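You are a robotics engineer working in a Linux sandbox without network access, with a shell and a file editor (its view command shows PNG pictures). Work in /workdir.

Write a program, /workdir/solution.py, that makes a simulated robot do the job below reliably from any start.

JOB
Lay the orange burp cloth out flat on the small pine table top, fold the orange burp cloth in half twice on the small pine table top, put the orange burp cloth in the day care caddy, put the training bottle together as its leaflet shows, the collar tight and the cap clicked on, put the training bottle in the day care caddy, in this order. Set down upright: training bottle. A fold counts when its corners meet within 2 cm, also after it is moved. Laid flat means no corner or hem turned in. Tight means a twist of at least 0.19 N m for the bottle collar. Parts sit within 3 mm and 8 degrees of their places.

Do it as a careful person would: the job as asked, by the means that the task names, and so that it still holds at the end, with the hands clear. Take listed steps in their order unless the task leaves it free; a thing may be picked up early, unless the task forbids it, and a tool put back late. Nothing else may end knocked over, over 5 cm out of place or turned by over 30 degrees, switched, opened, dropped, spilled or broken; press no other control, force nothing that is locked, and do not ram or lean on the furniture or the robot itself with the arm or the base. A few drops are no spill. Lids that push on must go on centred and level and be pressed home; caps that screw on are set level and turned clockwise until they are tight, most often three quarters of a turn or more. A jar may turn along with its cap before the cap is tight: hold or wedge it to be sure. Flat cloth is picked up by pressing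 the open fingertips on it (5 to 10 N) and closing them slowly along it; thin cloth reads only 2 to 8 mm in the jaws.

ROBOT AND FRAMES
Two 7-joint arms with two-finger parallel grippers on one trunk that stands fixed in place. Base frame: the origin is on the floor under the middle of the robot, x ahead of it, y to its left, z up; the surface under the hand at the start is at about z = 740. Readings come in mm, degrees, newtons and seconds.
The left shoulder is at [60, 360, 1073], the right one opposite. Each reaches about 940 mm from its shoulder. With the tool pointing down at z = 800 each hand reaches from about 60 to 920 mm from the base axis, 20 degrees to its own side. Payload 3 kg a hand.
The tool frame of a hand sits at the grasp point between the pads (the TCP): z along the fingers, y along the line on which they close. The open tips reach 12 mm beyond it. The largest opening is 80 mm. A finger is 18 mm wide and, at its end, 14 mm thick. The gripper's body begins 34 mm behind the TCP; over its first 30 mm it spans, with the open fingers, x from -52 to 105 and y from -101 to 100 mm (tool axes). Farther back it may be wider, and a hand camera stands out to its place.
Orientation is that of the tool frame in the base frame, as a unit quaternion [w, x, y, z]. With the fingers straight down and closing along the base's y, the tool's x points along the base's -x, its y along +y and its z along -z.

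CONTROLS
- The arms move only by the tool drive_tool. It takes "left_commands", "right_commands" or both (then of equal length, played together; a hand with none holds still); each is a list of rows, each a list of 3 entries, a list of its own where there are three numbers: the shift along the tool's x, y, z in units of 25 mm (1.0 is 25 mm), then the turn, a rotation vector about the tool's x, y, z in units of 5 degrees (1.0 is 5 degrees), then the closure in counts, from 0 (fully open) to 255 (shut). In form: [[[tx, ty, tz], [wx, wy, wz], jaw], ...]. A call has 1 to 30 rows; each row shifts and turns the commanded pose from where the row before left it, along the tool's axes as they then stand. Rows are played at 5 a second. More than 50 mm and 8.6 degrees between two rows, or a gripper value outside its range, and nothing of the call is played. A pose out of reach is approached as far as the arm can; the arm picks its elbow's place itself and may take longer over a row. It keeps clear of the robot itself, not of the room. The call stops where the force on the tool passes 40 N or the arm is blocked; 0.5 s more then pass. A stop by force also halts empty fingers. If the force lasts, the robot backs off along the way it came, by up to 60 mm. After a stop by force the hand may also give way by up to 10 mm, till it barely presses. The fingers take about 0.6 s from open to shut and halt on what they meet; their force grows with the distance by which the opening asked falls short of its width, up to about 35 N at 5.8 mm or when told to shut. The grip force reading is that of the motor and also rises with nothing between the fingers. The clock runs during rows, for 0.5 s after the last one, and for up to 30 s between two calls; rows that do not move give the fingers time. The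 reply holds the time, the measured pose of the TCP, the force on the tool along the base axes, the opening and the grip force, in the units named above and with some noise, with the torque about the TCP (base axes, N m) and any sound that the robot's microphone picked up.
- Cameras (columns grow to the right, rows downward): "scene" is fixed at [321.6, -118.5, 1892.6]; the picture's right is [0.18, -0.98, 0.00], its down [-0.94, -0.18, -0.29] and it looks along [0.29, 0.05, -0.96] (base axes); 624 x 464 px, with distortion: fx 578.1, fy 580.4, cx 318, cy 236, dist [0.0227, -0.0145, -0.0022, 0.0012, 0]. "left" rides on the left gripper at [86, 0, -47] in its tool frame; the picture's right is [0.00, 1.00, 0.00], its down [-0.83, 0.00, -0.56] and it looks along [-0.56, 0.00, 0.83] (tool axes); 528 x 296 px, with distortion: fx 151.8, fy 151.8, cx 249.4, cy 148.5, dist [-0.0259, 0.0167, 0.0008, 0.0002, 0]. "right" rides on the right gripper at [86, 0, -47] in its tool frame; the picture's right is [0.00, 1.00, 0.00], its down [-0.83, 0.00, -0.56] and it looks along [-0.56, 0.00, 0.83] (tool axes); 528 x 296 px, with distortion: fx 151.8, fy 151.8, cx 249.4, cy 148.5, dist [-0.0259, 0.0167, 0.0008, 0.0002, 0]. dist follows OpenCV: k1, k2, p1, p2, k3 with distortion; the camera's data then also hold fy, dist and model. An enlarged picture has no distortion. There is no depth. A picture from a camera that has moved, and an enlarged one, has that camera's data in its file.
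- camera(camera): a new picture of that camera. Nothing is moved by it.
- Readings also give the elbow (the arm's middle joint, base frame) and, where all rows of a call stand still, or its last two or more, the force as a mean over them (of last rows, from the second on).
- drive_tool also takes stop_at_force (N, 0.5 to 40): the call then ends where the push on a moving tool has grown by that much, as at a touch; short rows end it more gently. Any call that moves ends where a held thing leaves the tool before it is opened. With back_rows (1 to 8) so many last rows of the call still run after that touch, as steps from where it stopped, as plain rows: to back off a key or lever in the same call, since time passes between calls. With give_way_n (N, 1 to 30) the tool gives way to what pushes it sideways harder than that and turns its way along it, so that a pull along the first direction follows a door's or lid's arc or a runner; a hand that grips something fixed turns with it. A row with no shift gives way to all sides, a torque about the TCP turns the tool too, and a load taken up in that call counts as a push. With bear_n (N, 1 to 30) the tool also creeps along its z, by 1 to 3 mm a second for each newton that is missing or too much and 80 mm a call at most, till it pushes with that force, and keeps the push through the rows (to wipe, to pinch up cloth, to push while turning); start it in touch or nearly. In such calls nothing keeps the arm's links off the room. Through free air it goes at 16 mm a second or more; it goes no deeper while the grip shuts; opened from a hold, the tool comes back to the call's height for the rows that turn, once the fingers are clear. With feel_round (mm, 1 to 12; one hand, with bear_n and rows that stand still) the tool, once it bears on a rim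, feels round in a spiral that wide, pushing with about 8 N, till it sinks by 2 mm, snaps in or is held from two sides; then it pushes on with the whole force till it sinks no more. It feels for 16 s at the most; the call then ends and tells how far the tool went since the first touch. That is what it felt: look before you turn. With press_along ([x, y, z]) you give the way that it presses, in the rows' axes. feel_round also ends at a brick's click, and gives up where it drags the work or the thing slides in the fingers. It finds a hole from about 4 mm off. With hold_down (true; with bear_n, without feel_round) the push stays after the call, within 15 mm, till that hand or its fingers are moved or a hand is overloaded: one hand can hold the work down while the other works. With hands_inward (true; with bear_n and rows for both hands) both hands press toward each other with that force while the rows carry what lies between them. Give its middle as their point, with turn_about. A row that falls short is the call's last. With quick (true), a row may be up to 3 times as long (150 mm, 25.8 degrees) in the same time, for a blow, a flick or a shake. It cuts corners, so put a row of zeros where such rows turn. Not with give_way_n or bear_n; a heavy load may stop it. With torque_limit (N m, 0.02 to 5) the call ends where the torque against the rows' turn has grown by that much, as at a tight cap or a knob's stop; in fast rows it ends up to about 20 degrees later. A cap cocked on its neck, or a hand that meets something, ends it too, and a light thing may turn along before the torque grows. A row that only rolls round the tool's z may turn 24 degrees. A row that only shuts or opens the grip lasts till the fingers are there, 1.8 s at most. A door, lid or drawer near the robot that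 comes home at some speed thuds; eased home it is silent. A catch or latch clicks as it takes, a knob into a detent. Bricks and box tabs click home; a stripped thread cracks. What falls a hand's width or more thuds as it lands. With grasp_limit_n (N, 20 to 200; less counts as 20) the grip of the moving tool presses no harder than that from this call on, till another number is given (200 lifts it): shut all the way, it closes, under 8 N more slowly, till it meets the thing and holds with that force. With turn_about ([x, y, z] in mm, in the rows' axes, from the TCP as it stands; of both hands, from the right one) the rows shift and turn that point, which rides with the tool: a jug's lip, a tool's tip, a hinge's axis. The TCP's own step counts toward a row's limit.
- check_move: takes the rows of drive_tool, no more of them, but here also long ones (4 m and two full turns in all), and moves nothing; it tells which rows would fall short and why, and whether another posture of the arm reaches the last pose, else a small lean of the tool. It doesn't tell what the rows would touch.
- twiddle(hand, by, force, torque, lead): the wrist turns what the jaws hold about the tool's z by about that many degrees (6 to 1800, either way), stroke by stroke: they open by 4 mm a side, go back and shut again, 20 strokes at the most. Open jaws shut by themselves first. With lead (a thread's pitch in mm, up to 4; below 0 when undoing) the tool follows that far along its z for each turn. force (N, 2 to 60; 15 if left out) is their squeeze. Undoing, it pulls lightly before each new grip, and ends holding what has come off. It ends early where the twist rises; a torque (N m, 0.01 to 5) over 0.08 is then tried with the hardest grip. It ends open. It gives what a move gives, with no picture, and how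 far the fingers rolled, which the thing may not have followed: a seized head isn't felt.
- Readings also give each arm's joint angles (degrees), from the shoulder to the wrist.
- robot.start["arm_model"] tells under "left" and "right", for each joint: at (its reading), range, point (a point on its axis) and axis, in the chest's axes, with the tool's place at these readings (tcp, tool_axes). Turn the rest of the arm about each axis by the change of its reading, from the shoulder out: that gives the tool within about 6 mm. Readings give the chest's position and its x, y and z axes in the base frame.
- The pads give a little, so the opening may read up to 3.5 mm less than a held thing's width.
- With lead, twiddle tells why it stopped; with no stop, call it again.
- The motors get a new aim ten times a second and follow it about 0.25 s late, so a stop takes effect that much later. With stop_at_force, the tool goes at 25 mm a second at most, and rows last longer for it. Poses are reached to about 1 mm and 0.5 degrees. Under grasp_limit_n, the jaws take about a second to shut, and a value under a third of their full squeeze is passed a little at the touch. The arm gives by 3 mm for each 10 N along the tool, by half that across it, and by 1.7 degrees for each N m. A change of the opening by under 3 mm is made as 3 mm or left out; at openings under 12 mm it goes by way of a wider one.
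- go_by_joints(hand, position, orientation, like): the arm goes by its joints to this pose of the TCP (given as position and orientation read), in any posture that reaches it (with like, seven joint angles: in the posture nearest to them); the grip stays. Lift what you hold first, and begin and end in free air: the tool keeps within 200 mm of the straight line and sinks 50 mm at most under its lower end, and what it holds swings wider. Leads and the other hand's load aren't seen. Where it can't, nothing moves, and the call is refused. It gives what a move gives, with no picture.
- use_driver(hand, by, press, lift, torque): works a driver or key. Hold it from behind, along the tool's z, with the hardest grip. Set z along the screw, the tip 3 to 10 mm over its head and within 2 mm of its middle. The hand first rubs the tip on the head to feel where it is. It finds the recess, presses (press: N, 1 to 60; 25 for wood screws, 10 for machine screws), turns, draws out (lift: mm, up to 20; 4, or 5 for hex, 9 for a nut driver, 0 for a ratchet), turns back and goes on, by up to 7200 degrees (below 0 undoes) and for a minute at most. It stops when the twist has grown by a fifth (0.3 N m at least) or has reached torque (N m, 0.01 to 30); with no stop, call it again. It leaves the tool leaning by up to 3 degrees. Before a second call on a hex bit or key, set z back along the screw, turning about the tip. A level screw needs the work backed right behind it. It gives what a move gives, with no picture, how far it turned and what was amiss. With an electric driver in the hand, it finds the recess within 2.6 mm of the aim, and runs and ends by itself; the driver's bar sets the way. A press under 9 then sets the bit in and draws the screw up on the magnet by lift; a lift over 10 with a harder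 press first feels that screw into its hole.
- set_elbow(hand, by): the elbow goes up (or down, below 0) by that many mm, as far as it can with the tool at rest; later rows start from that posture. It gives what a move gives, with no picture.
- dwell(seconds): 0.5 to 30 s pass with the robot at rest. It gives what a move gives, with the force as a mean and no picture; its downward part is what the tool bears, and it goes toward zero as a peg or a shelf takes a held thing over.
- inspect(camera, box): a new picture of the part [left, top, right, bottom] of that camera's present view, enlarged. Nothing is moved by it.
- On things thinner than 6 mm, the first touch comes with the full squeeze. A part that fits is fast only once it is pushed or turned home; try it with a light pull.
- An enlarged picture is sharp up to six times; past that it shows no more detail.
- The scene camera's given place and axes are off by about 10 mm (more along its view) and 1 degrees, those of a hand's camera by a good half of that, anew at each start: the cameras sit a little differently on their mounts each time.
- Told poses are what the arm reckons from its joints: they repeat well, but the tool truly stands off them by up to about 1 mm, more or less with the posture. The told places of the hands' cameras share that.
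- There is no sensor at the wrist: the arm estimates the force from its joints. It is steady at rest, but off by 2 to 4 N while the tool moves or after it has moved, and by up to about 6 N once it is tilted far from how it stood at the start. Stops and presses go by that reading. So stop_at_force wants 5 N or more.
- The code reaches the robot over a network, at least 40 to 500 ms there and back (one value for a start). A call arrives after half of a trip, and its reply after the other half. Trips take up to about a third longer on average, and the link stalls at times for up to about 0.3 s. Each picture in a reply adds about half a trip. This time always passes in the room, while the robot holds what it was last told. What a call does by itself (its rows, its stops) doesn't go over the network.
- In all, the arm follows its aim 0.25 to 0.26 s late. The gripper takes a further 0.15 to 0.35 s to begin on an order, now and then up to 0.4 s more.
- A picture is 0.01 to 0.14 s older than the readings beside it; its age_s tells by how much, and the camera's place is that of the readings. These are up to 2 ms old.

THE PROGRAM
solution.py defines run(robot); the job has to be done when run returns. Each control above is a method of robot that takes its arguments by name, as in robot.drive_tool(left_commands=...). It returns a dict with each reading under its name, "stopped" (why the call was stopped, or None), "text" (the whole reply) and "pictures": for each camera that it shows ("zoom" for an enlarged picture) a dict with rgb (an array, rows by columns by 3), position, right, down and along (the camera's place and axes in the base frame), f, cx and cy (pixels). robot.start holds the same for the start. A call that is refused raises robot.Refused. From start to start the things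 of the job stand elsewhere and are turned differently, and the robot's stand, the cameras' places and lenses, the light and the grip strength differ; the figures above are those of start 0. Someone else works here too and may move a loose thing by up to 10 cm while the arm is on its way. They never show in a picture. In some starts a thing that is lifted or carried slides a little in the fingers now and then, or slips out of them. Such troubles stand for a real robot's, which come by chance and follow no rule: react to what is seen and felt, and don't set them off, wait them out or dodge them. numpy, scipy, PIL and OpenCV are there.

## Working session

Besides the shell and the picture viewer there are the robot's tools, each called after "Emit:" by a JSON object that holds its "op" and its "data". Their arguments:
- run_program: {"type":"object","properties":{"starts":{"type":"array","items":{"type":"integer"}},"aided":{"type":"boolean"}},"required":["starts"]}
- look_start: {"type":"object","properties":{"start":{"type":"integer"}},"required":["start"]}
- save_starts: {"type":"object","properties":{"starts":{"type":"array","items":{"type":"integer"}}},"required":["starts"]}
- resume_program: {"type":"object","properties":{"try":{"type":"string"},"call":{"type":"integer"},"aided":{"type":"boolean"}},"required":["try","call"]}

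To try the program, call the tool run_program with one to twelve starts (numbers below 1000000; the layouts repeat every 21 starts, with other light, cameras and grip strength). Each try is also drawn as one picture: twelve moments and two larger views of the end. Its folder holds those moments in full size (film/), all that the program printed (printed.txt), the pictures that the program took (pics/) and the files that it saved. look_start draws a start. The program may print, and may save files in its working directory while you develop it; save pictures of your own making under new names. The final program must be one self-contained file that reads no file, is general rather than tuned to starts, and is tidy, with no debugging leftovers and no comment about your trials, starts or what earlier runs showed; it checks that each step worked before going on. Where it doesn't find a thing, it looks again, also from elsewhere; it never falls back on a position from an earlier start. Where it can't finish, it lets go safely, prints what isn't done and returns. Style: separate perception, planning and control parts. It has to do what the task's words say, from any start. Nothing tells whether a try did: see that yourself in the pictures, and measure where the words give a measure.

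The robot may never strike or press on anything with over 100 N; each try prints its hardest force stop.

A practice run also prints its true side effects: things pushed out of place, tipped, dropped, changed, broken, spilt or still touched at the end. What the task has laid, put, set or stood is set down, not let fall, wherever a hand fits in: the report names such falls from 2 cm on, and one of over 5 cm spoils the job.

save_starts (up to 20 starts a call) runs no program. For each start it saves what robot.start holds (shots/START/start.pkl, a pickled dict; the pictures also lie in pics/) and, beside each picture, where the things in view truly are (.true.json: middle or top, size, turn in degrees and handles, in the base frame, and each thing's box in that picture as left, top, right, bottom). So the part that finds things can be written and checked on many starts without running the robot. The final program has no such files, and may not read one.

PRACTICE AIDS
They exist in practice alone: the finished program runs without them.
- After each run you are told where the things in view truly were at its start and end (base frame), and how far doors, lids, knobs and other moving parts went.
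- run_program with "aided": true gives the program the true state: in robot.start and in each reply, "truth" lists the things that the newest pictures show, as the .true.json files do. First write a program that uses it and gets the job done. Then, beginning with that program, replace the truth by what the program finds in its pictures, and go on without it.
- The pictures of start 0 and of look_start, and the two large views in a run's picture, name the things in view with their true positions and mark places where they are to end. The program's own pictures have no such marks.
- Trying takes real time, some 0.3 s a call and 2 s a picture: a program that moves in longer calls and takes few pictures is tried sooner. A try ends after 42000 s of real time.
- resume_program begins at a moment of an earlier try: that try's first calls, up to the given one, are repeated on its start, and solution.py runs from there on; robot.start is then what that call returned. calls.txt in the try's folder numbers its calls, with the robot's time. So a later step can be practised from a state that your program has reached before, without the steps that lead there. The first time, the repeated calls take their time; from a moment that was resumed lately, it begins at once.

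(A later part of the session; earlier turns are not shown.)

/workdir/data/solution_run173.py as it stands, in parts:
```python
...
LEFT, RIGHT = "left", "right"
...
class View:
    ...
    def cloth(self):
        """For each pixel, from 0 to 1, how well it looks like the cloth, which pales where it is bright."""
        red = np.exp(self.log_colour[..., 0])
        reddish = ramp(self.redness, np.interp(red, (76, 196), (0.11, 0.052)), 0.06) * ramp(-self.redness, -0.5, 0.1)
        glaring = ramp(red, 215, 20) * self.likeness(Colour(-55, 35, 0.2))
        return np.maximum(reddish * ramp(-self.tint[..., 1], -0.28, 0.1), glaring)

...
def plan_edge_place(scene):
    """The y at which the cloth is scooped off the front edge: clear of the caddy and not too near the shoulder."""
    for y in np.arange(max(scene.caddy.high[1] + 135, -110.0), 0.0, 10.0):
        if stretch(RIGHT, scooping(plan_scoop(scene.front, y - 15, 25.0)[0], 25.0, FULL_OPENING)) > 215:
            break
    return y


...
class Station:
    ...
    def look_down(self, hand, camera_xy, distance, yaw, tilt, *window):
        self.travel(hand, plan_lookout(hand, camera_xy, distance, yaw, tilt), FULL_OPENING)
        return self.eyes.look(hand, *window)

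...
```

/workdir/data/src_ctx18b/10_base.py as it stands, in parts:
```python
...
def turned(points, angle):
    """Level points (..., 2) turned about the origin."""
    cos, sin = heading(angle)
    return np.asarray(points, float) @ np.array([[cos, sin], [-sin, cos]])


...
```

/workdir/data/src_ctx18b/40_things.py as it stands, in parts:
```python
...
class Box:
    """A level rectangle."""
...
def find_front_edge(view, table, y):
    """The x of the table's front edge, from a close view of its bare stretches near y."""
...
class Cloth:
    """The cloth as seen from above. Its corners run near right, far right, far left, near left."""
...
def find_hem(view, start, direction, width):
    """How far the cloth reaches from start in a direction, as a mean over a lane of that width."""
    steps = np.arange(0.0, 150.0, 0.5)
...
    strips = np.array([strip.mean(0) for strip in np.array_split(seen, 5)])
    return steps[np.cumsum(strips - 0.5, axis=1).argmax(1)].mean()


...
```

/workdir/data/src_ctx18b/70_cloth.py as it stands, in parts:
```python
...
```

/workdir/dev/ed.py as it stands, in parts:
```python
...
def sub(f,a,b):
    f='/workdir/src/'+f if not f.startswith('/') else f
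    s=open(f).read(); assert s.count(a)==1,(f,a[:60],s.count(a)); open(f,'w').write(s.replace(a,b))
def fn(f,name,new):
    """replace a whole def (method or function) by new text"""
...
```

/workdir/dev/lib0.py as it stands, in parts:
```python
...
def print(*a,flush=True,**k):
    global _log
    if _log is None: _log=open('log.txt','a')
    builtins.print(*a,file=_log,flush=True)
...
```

```bash
cd /workdir; grep -n "def turn_to_edge" -A 75 src/70_cloth.py; grep -n "OVERHANG" src/*.py; cmp solution.py data/solution_run173.py && echo same
```

```text
137:    def turn_to_edge(self, turn, wanted):
138-        """Turns the cloth by about that angle so that it lies lengthways, its hems as far as wanted over the edge."""
139-        half, caddy_side = self.cloth.box.size.max() / 2, self.scene.caddy.high[1]
140-        y = plan_edge_place(self.scene)
141-        pivot = np.array([self.scene.front + max(half, 150.0), max(y, caddy_side + half + 30)])
142-        for slack in np.arange(2.0, 6.1, 0.5):
143-            box = self.cloth.box
144-            turn = wrap(-box.yaw - (0.0 if box.size[0] > box.size[1] else 90.0), turn, 180.0)
145-            twist = turn + np.clip(0.7 * turn, -4, 4)
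146-            goal = np.array([self.scene.front - wanted + box.size.max() / 2, y])
147-            if abs(turn) >= 20:
148-                way, step = [(pivot, 0.1 * twist), (pivot, twist), (goal, twist)], 8.0
149-            else:
150-                overhang = self.measure_overhang()
151-                if max(abs(turn), abs(overhang - wanted)) < slack and abs(box.centre[1] - y) < 20:
152-                    return overhang
153-                goal[0] = box.centre[0] + overhang - wanted
154-                way, step = [(goal, twist if abs(turn) > 2 else 0.0)], 3.0
155-            if self.slide({RIGHT: [pose(xy, ON_CLOTH_Z, yaw) for xy, yaw in [(box.centre, 0.0), *way]]}, 78.0, step):
156-                turn = 0.0
157-            self.look(Box(goal, np.sort(box.size)[::-1]), 90.0, 280.0)
158-        raise Trouble("the cloth could not be brought to the table's edge")
159-
160-    def measure_overhang(self):
161-        """How far the hems stand out over the front edge, seen from straight above it."""
162-        edge = np.array([self.scene.front, self.cloth.box.centre[1]])
163-        lookout = (max(edge[0], 270.0), edge[1])
164-        view = self.station.look_down(RIGHT, lookout, 230.0, 90.0, 22.0, edge, np.array([60, 135]))
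165-        self.scene.table.centre[0] += find_front_edge(view, self.scene.table, edge[1]) - self.scene.front
166-        return find_hem(view, np.array([self.scene.front + 60, edge[1]]), 180.0, 100.0) - 60
167-
168-    def scoop(self, x, y):
169-        """Grips the hems over the edge at x from below and above; returns the tips' place and the roll, or None."""
170-        for roll in SCOOP_ROLLS:
171-            tips = plan_scoop(x, y, roll)
172-            way = [scooping(tip, roll, FULL_OPENING) for tip in tips]
173-            self.station.travel(RIGHT, way[0], FULL_OPENING)
174-            if self.arms.can_follow(RIGHT, [shifted(p, dx=-4) for p in way]):
175-                break
176-        else:
177-            raise Trouble("the table's front edge is out of reach")
178-        self.arms.move(RIGHT, way[1], step=20.0)
179-        if self.arms.try_move({RIGHT: way[2:]}, step=7.0, stop_at_force=12.0) is None:
180-            widths = list(np.linspace(FULL_OPENING, 0, 9)[1:])
181-            self.arms.follow({RIGHT: [scooping(tips[-1], roll, w) for w in [FULL_OPENING] * 2 + widths]},
182-                             widths + [0.0, 0.0], grasp_limit_n=200)
183-            if 1.0 < self.arms.opening(RIGHT) < 9.0:
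184-                return tips[-1], roll
185-            self.arms.set_opening([RIGHT], max(30.0, self.arms.opening(RIGHT)))
186-        here = self.arms.pose(RIGHT)
187-        self.arms.try_move({RIGHT: [shifted(here, dx=-6), shifted(here, dx=min(-6.0, way[0][0] - here[0]), dz=15),
188-                                    way[0]]}, step=10.0)
189-        return None
190-
191-    def scoop_at_edge(self, turn, wanted, corner, aside):
192-        """Turns the hems to the edge and grips them that far left of a corner; returns tips, roll and overhang."""
193-        for margin in (0.0, 2.0, 3.0):
194-            overhang = self.turn_to_edge(turn, wanted)
195-            grip = self.scoop(self.scene.front - margin, self.cloth.corners[corner, 1] + aside)
196-            if grip is not None:
197-                return *grip, overhang
198-            turn = 0.0
199-            self.look(self.cloth.box, 90.0, 280.0)
200-        raise Trouble("the cloth's hems could not be gripped")
201-
202-    def fold_again(self):
203-        """Takes one end of the strip and rolls it over onto the other end."""
204-        held, roll, overhang = self.scoop_at_edge(90.0, STRIP_OVERHANG, 0, 56.0)
205-        far_corner, drawn_along = self.cloth.corners[1], SCOOP_ROLLS[0] - roll
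206-        goal = np.array([far_corner[0] - drawn_along - overhang - 13, far_corner[1] + 50, TABLE_Z + 16])
207-        self.arms.try_move({RIGHT: plan_second_fold(held, goal)}, step=16.0, turn=7.0)
208-        self.arms.set_opening([RIGHT], 16.0, rows=2)
209-        self.arms.try_move({RIGHT: [scooping(goal + [26, 0, 0], 12.0, 16.0)]}, step=5.0)
210-        self.station.lift([RIGHT], 100.0)
211-        self.check_fold(self.look(Box(far_corner + [-93, 68], FOLDED_SIZE[::-1]), 90.0, 280.0), FOLDED_SIZE)
212-
src/70_cloth.py:9:STRIP_OVERHANG, STACK_OVERHANG = 17.3, 19.8
src/70_cloth.py:204:        held, roll, overhang = self.scoop_at_edge(90.0, STRIP_OVERHANG, 0, 56.0)
src/70_cloth.py:222:        held, _, overhang = self.scoop_at_edge(180.0, STACK_OVERHANG, 3, -52.0)
same
```

```bash
cd /workdir; sed -n 1,136p src/70_cloth.py; sed -n 212,280p src/70_cloth.py
```

```text
# ======================================================================================
# The job: the cloth
# ======================================================================================

STRIP_SIZE = CLOTH_SIZE * [0.5, 1.0]
FOLDED_SIZE = CLOTH_SIZE / 2
STRIP_OVERHANG, STACK_OVERHANG = 17.3, 19.8
SCOOP_ROLLS = (25.0, 22.0, 19.0, 16.0)


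class ClothWork:
    """Spreads the cloth, folds it twice and lays it into the caddy."""

    def __init__(self, station):
        self.station, self.arms, self.eyes, self.scene = station, station.arms, station.eyes, station.scene
        self.cloth = self.doubted = None

    # ---------------------------------------------------------------- looking at it and sliding it

    def look(self, expected=None, yaw=0.0, distance=340.0):
        """Measures the cloth from above: close up where it is expected, else from high over the table."""
        table, places = self.scene.table, self.scene.places
        self.station.rest(LEFT)
        if expected is not None:
            half = (expected.high - expected.low) / 2 + 45
            view = self.station.look_down(RIGHT, expected.centre, distance, yaw, 22.0, expected.centre, half)
            self.cloth = find_cloth(view, expected.centre, half, places)
            if self.cloth is not None:
                return self.cloth
        x, y = max(self.scene.front + 230, 500.0), table.centre[1]
        for lookout in ((x, y), (x - 100, y), (x + 80, y), (x, y - 150), (x, y + 150)):
            view = self.station.look_down(RIGHT, lookout, 440.0, 0.0, 20.0)
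            rough = find_cloth(view, table.centre, TABLE_SIZE / 2 + [80, 0], places)
            if rough is not None:
                centre, half = rough.box.centre, (rough.box.high - rough.box.low) / 2 + 25
                self.cloth = find_cloth(self.eyes.look(RIGHT, centre, half), centre, half, places) or rough
                return self.cloth
        raise Trouble("the cloth was not found")

    def press(self, starts, opening):
        """Sets the fingertips on the cloth, unless a last look shows that it has moved; returns whether it did."""
        for hand in (RIGHT, LEFT):
            if hand in starts:
                self.station.travel(hand, at_height(starts[hand], HOVER_Z), opening)
            else:
                self.station.rest(hand)
        confirmed = self.doubted and np.abs(self.doubted.corners - self.cloth.corners).max() < 6
        if not confirmed and any(cloth_has_moved(self.eyes.look(hand), self.cloth, start[:2], self.scene.places)
                                 for hand, start in starts.items()):
            self.doubted = self.cloth
            return False
        self.arms.move_together({hand: shifted(start, dz=36) for hand, start in starts.items()}, step=25.0)
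        self.arms.try_move({hand: [shifted(start, dz=12)] for hand, start in starts.items()}, step=8.0)
        for hand in starts:
            self.station.touch_down(hand, ON_CLOTH_Z - 15)
        return True

    def slide(self, ways, opening, step):
        """Presses on the cloth at each way's first pose and slides it through the others; returns whether it did."""
        if not self.press({hand: way[0] for hand, way in ways.items()}, opening):
            return False
        self.arms.hold(ways, 2, bear_n=5)
        for leg in list(zip(*ways.values()))[1:]:
            goals = {hand: [at_height(p, self.arms.pose(hand)[2])] for hand, p in zip(ways, leg)}
            self.arms.try_move(goals, step=step, turn=4.0, bear_n=5)
        self.station.lift(ways, HOVER_Z - ON_CLOTH_Z)
        return True

    # ---------------------------------------------------------------- spreading it

    def lies_flat(self, least_area):
        corners = self.cloth.corners
        sides = np.linalg.norm(np.roll(corners, -1, axis=0) - corners, axis=1)
        diagonals = np.linalg.norm(corners[:2] - corners[2:], axis=1)
        return (self.cloth.area > least_area * CLOTH_SIZE.prod() and np.abs(sides - np.tile(CLOTH_SIZE, 2)).max() < 8
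                and diagonals.min() > np.linalg.norm(CLOTH_SIZE) - 8)

    def lay_flat(self):
        """Pulls opposite corners apart, one diagonal at a time, till the cloth lies flat where it is to be folded."""
        flat = plan_flat_cloth(self.scene)
        self.look()
        for pulls in range(9):
            misses = np.linalg.norm(self.cloth.corners - flat.corners, axis=1)
            in_place = misses.max() < 25 and self.cloth.box.low[1] > flat.low[1] - 9
            if in_place and self.lies_flat(0.968 if pulls < 3 else 0.95):
                return
            self.slide(plan_spreading(self.scene, self.cloth, flat), 0.0, 6.0)
            self.look(flat, distance=380.0)
        raise Trouble("the cloth did not come to lie flat")

    # ---------------------------------------------------------------- folding it

    def pinch(self, hands, opening):
        """Closes the fingertips along the cloth that they press on; returns whether all hands hold some of it."""
        self.arms.hold(hands, 3, bear_n=11, grasp_limit_n=200)
        for _ in range(4):
            widths = [*np.arange(opening - 8, 1, -8.0), 0.0, 0.0, 0.0, 0.0]
            self.arms.drive({hand: [((0, 0, 0), (0, 0, 0), width) for width in widths] for hand in hands}, bear_n=11)
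            opening = max(self.arms.opening(hand) for hand in hands)
            if opening < 4:
                break
        return all(0.6 < self.arms.opening(hand) < 9 for hand in hands)

    def pinched_evenly(self, hand, slack):
        """Whether the two halves reach equally far from the pinch, with no pleat in either."""
        near, far = find_halves(self.eyes.look(hand), self.arms.pose(hand), self.cloth.box.yaw)
        return near + far > 229 - slack and abs(far - near - 2 * PINCH_BIAS) < 8 + slack

    def fold_once(self):
        """Lifts the cloth by its middle line and lays the two hanging halves down on each other."""
        for slack in (0.0, 0.0, 1.5, 3.0, 4.5, 6.0):
            ways = plan_first_fold(self.scene, self.cloth)
            if self.press({hand: way[0] for hand, way in ways.items()}, 48.0):
                if self.pinch(ways, 48.0) and all(self.pinched_evenly(hand, slack) for hand in ways):
                    break
                self.arms.set_opening(ways, 64.0, rows=3, bear_n=5)
                self.station.lift(ways, HOVER_Z - ON_CLOTH_Z)
            self.lay_flat()
        else:
            raise Trouble("the cloth could not be pinched up evenly")
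        self.arms.try_move({hand: [shifted(way[0], dz=10)] for hand, way in ways.items()}, step=5.0)
        for leg in range(1, len(ways[RIGHT]) - 1):
            self.arms.try_move({hand: [way[leg]] for hand, way in ways.items()}, step=14.0)
        self.arms.set_opening(ways, 14.0)
        self.arms.try_move({hand: way[-1:] for hand, way in ways.items()}, step=6.0)
        self.station.lift(ways, 130.0)
        self.check_fold(self.look(Box(self.cloth.box.centre + [10, 0], STRIP_SIZE)), STRIP_SIZE)

    @staticmethod
    def check_fold(cloth, size):
        misfit = np.abs(np.sort(cloth.box.size) - size)
        if (misfit > np.maximum(0.085 * size, 20)).any() or cloth.area < 0.85 * size.prod():
            raise Trouble("the corners of the fold do not meet")


    def fold(self):
        self.fold_once()
        self.fold_again()

    # ---------------------------------------------------------------- packing it

    def pack(self):
        """Lifts the folded cloth by all its hems, so that they stay together, and lays it into the caddy."""
        self.station.locate_caddy()
        held, _, overhang = self.scoop_at_edge(180.0, STACK_OVERHANG, 3, -52.0)
        way = plan_laying_in(self.scene.caddy, FOLDED_SIZE[1] - overhang - 3)
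        self.arms.try_move({RIGHT: plan_lifting(held)}, step=16.0)
        self.arms.straighten(RIGHT)
        self.arms.move(RIGHT, way[0], step=25.0)
        self.arms.straighten(RIGHT)
        self.arms.try_move({RIGHT: way[1:-2]}, step=12.0)
        self.arms.follow({RIGHT: list(np.linspace(way[-3], way[-2], 4))}, [12.0, 20.0, 28.0, 36.0])
        self.arms.try_move({RIGHT: way[-1:]}, step=7.0)
        self.station.lift([RIGHT], 150.0)
        self.check_fold(self.station.look_into_caddy(), FOLDED_SIZE)
        self.scene.cloth_on_table = False
```

```bash
cd /workdir; grep -n "def find_hem" -A 25 src/*.py; grep -n "def find_front_edge" -A 25 src/*.py; grep -n "class Cloth\b" -A 40 src/40_things.py; grep -n "def find_cloth" -A 40 src/40_things.py; cat dev/ed.py; cat dev/use.sh
```

```text
src/40_things.py:321:def find_hem(view, start, direction, width):
src/40_things.py-322-    """How far the cloth reaches from start in a direction, as a mean over a lane of that width."""
src/40_things.py-323-    steps = np.arange(0.0, 150.0, 0.5)
src/40_things.py-324-    seen = np.nan_to_num(view.sample(view.orange, lane(start, direction, steps, width), TABLE_Z + 2, WHOLE_PICTURE))
src/40_things.py-325-    strips = np.array([strip.mean(0) for strip in np.array_split(seen, 5)])
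src/40_things.py-326-    return steps[np.cumsum(strips - 0.5, axis=1).argmax(1)].mean()
src/40_things.py-327-
src/40_things.py-328-
src/40_things.py-329-def find_halves(view, pinch, direction):
src/40_things.py-330-    """How far the cloth reaches back and ahead from a pinching hand's pose, in a lane that the caddy does not hide."""
src/40_things.py-331-    steps = np.arange(70.0, 150.0)
src/40_things.py-332-    for inset in (14, 22, 30, 38):
src/40_things.py-333-        lanes = np.array([lane(pinch[:2] + inset * heading(pinch[3]), direction + turn, steps, 16.0)
src/40_things.py-334-                          for turn in (180.0, 0.0)])
src/40_things.py-335-        if np.nan_to_num(view.sample(view.likeness(CADDY), lanes, TABLE_Z + 2, WHOLE_PICTURE)).mean() < 0.03:
src/40_things.py-336-            break
src/40_things.py-337-    seen = view.sample(view.redness.clip(-0.03, 0.17), lanes, TABLE_Z + 2, WHOLE_PICTURE)
src/40_things.py-338-    return [find_step(-profile, steps)[0] for profile in mean_of_seen(seen, 8, axis=1)]
src/40_things.py-339-
src/40_things.py-340-
src/40_things.py-341-def cloth_has_moved(view, cloth, centre, places):
src/40_things.py-342-    """Whether the cloth's outline near centre differs from what it was."""
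src/40_things.py-343-    grid = Grid.around(centre, 90.0, 3.0)
src/40_things.py-344-    seen = cloth_on_grid(view, grid, places)
src/40_things.py-345-    known = np.zeros(seen.shape, np.uint8)
src/40_things.py-346-    cv2.fillPoly(known, [np.round((cloth.outline - grid.low) / grid.pitch).astype(np.int32)[:, ::-1]], 1)
src/40_things.py:114:def find_front_edge(view, table, y):
src/40_things.py-115-    """The x of the table's front edge, from a close view of its bare stretches near y."""
src/40_things.py-116-    grid = Grid((table.low[0] - 20, y - 140), (table.low[0] + 20, y + 140), 0.8)
src/40_things.py-117-    covered = np.nan_to_num(view.sample(view.orange, grid.xy)).max(0) > 0.5
src/40_things.py-118-    wood = view.sample(view.wooden, grid.xy)[:, ~ndimage.binary_dilation(covered, iterations=12)]
src/40_things.py-119-    edge, step = find_step(mean_of_seen(wood, 20), grid.xy[:, 0, 0])
src/40_things.py-120-    return edge if step > 0.3 else table.low[0]
src/40_things.py-121-
src/40_things.py-122-
src/40_things.py-123-def fit_box(views, images, start, outline, z, reach, swing):
src/40_things.py-124-    """Shifts and turns the rectangle start till the images drop along outline: (fractions, outward normals)."""
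src/40_things.py-125-    box, (fractions, normals) = start, outline
src/40_things.py-126-    for pitch, turn in ((8.0, 3.0), (2.0, 1.0), (0.7, 0.3)):
src/40_things.py-127-        grid, margin = Grid.around(box.centre, reach, pitch), max(pitch, 2.0)
src/40_things.py-128-        smooth = [blurred(view, image, box.centre, z, 0.6 * margin) for view, image in zip(views, images)]
src/40_things.py-129-        fits = []
src/40_things.py-130-        for yaw in box.yaw + np.arange(-swing, swing + turn / 2, turn):
src/40_things.py-131-            points = grid.xy[..., None, :] + turned(fractions * box.size / 2, yaw)
src/40_things.py-132-            scores = [edge_contrast(view, image, points, turned(normals, yaw), z, margin)
src/40_things.py-133-                      for view, image in zip(views, smooth)]
src/40_things.py-134-            fits.append((*grid.best(mean_of_seen(np.array(scores), (len(views) + 1) // 2, axis=0)), yaw))
src/40_things.py-135-        centre, score, yaw = max(fits, key=lambda fit: np.nan_to_num(fit[1]))
src/40_things.py-136-        box, reach, swing = Box(centre, box.size, yaw), 1.5 * pitch, turn
src/40_things.py-137-    return box if score > 0.2 else None
src/40_things.py-138-
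src/40_things.py-139-
269:class Cloth:
270-    """The cloth as seen from above. Its corners run near right, far right, far left, near left."""
271-    outline: np.ndarray
272-    area: float
273-    box: Box
274-    corners: np.ndarray
275-
276-
277-def cloth_on_grid(view, grid, places, z=TABLE_Z + 3):
278-    """How well each point of a grid looks like the cloth, leaving out the places where parts stand."""
279-    likeness = view.sample(view.cloth, grid.xy, z)
280-    for part, place in places.items():
281-        likeness[np.linalg.norm(grid.xy - place, axis=2) < part.profile[0][0] + 8] *= 0
282-    return likeness
283-
284-
285-def find_cloth(view, centre, half, places, z=TABLE_Z + 3):
286-    """The cloth, if all of it is in view within half of centre."""
287-    grid = Grid.around(centre, half, 1.0)
288-    likeness = cloth_on_grid(view, grid, places, z)
289-    mask = cv2.morphologyEx((np.nan_to_num(likeness) > 0.5).astype(np.uint8), cv2.MORPH_OPEN, np.ones((3, 3)))
290-    mask = cv2.morphologyEx(mask, cv2.MORPH_CLOSE, cv2.getStructuringElement(cv2.MORPH_ELLIPSE, (13, 13)))
291-    contours = cv2.findContours(mask, cv2.RETR_EXTERNAL, cv2.CHAIN_APPROX_NONE)[0]
292-    contour = max(contours, key=cv2.contourArea, default=None)
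293-    if contour is None or cv2.contourArea(contour) < 0.1 * CLOTH_SIZE.prod():
294-        return None
295-    unseen = ndimage.binary_dilation(np.isnan(likeness), iterations=3, border_value=1)
296-    if unseen[contour[:, 0, 1], contour[:, 0, 0]].any():
297-        return None
298-    outline = grid.locate(contour)
299-    middle, size, angle = cv2.minAreaRect(outline.astype(np.float32))
300-    yaw = wrap(angle, period=90.0)
301-    box = Box(np.array(middle), np.array(size if abs(wrap(angle - yaw, period=180.0)) < 45 else size[::-1]), yaw)
302-    return Cloth(outline, cv2.contourArea(contour), box, find_corners(outline))
303-
304-
305-def find_corners(outline):
306-    """The ends of the longest diagonal and the points farthest from it on either side."""
307-    hull = cv2.convexHull(outline.astype(np.float32))[:, 0].astype(float)
308-    lengths = np.linalg.norm(hull[:, None] - hull, axis=2)
309-    first, second = hull[list(np.unravel_index(lengths.argmax(), lengths.shape))]
285:def find_cloth(view, centre, half, places, z=TABLE_Z + 3):
286-    """The cloth, if all of it is in view within half of centre."""
287-    grid = Grid.around(centre, half, 1.0)
288-    likeness = cloth_on_grid(view, grid, places, z)
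289-    mask = cv2.morphologyEx((np.nan_to_num(likeness) > 0.5).astype(np.uint8), cv2.MORPH_OPEN, np.ones((3, 3)))
290-    mask = cv2.morphologyEx(mask, cv2.MORPH_CLOSE, cv2.getStructuringElement(cv2.MORPH_ELLIPSE, (13, 13)))
291-    contours = cv2.findContours(mask, cv2.RETR_EXTERNAL, cv2.CHAIN_APPROX_NONE)[0]
292-    contour = max(contours, key=cv2.contourArea, default=None)
293-    if contour is None or cv2.contourArea(contour) < 0.1 * CLOTH_SIZE.prod():
294-        return None
295-    unseen = ndimage.binary_dilation(np.isnan(likeness), iterations=3, border_value=1)
296-    if unseen[contour[:, 0, 1], contour[:, 0, 0]].any():
297-        return None
298-    outline = grid.locate(contour)
299-    middle, size, angle = cv2.minAreaRect(outline.astype(np.float32))
300-    yaw = wrap(angle, period=90.0)
301-    box = Box(np.array(middle), np.array(size if abs(wrap(angle - yaw, period=180.0)) < 45 else size[::-1]), yaw)
302-    return Cloth(outline, cv2.contourArea(contour), box, find_corners(outline))
303-
304-
305-def find_corners(outline):
306-    """The ends of the longest diagonal and the points farthest from it on either side."""
307-    hull = cv2.convexHull(outline.astype(np.float32))[:, 0].astype(float)
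308-    lengths = np.linalg.norm(hull[:, None] - hull, axis=2)
309-    first, second = hull[list(np.unravel_index(lengths.argmax(), lengths.shape))]
310-    aside = (hull - first) @ turned(second - first, 90.0)
311-    corners = np.array([first, hull[aside.argmin()], second, hull[aside.argmax()]])
312-    offsets = corners - corners.mean(0)
313-    return np.roll(corners, -np.argmin([abs(wrap(bearing(o) + 135.0)) for o in offsets]), axis=0)
314-
315-
316-def lane(start, direction, steps, width):
317-    """Points in lines side by side that run from start in a direction, (lines, steps, 2)."""
318-    return start + turned(np.stack(np.meshgrid(steps, np.arange(-width / 2, width / 2, 0.5)), -1), direction)
319-
320-
321-def find_hem(view, start, direction, width):
322-    """How far the cloth reaches from start in a direction, as a mean over a lane of that width."""
323-    steps = np.arange(0.0, 150.0, 0.5)
324-    seen = np.nan_to_num(view.sample(view.orange, lane(start, direction, steps, width), TABLE_Z + 2, WHOLE_PICTURE))
325-    strips = np.array([strip.mean(0) for strip in np.array_split(seen, 5)])
import re
def sub(f,a,b):
    f='/workdir/src/'+f if not f.startswith('/') else f
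    s=open(f).read(); assert s.count(a)==1,(f,a[:60],s.count(a)); open(f,'w').write(s.replace(a,b))
def fn(f,name,new):
    """replace a whole def (method or function) by new text"""
    f='/workdir/src/'+f; L=open(f).read().split('\n')
    idx=[i for i,l in enumerate(L) if re.match(r'\s*def %s\('%name,l)]; assert len(idx)==1,(f,name,idx)
    i=idx[0]; ind=len(L[i])-len(L[i].lstrip()); j=i+1
    while j<len(L) and (not L[j].strip() or len(L[j])-len(L[j].lstrip())>ind): j+=1
    while not L[j-1].strip(): j-=1
    if not new.strip():
        while j<len(L)-1 and not L[j].strip(): j+=1
        L[i:j]=[]
    else: L[i:j]=new.strip('\n').split('\n')
    open(f,'w').write('\n'.join(L))
#!/bin/bash
# use.sh NAME: point solution.py at a dev module; use.sh final: build the self-contained file
if [ "$1" = final ]; then cat /workdir/src/*.py > /workdir/solution.py; else printf "import sys; sys.path.insert(0,'/workdir/dev')\nfrom $1 import run\n" > /workdir/solution.py; fi
```

```bash
cd /workdir/dev; cat > /tmp/e.py <<'EOF'
from ed import *
sub('70_cloth.py',"""STRIP_OVERHANG, STACK_OVERHANG = 17.3, 19.8
""","""STRIP_OVERHANG, STACK_OVERHANG = 17.3, 19.8
USUAL_DROOP = 2.0
""")
sub('70_cloth.py',"""        y = plan_edge_place(self.scene)
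        pivot""","""        y, length = plan_edge_place(self.scene), 0.0
        pivot""")
sub('70_cloth.py',"""                overhang = self.measure_overhang()
                if max""","""                overhang, length = self.measure_overhang(length)
                if max""")
fn('70_cloth.py','measure_overhang','''
    def measure_overhang(self, length):
        """How far the hems stand out over the front edge, and the cloth's length, which is at least the given one.

        Hems that droop look short from above, so what is missing of the length on the table counts as well.
        """
        edge = np.array([self.scene.front, self.cloth.box.centre[1]])
        lookout = (max(edge[0], 270.0), edge[1])
        view = self.station.look_down(RIGHT, lookout, 230.0, 90.0, 22.0, edge, np.array([60, 135]))
        self.scene.table.centre[0] += find_front_edge(view, self.scene.table, edge[1]) - self.scene.front
        seen = find_hem(view, np.array([self.scene.front + 60, edge[1]]), 180.0, 100.0) - 60
        on_table = self.cloth.far_hem - self.scene.front
        return max(seen, length - on_table - USUAL_DROOP), max(length, seen + on_table)
''')
sub('40_things.py',"""    box: Box
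    corners: np.ndarray

""","""    box: Box
    corners: np.ndarray

    @property
    def far_hem(self):
        \"\"\"The x of the middle of the hem that lies farthest ahead.\"\"\"
        ahead, aside = (self.outline - self.box.centre).T
        return self.outline[(ahead > 0) & (np.abs(aside) < 50), 0].mean()

""")
EOF
PYTHONPATH=. python /tmp/e.py; cd ..; awk 'length>120' src/*.py; sed -n 265,283p src/40_things.py; grep -n "^CLOTH_SIZE" src/*.py
```

```text
    return Lie.resting(part, near, *best), match


@dataclass
class Cloth:
    """The cloth as seen from above. Its corners run near right, far right, far left, near left."""
    outline: np.ndarray
    area: float
    box: Box
    corners: np.ndarray

    @property
    def far_hem(self):
        """The x of the middle of the hem that lies farthest ahead."""
        ahead, aside = (self.outline - self.box.centre).T
        return self.outline[(ahead > 0) & (np.abs(aside) < 50), 0].mean()


def cloth_on_grid(view, grid, places, z=TABLE_Z + 3):
src/40_things.py:10:CLOTH_SIZE = np.array([272.0, 372.0])
```

```bash
cd /workdir/dev; cat > /tmp/e.py <<'EOF'
from ed import *
sub('40_things.py',"ahead, aside = (self.outline - self.box.centre).T","ahead, aside = turned(self.outline - self.box.centre, -self.box.yaw).T")
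EOF
PYTHONPATH=. python /tmp/e.py; cd ..; grep -n "def turned" -A 6 src/10_base.py; dev/use.sh final; python -c "
import solution as s, numpy as np
o=np.array([[x,y] for x in (100,470) for y in range(-68,69)]+[[x,y] for x in range(100,471) for y in (-68,68)],float)
c=s.Cloth(o,1,s.Box(np.array([285.,0]),np.array([370.,136]),0.0),None); print(c.far_hem)
"; awk 'length>120' src/*.py; wc -l solution.py
```

```text
58:def turned(points, angle):
59-    """Level points (..., 2) turned about the origin."""
60-    cos, sin = heading(angle)
61-    return np.asarray(points, float) @ np.array([[cos, sin], [-sin, cos]])
62-
63-
64-def pose(xy, z, yaw=0.0, lean=(0.0, 0.0)):
470.0
2154 solution.py
```

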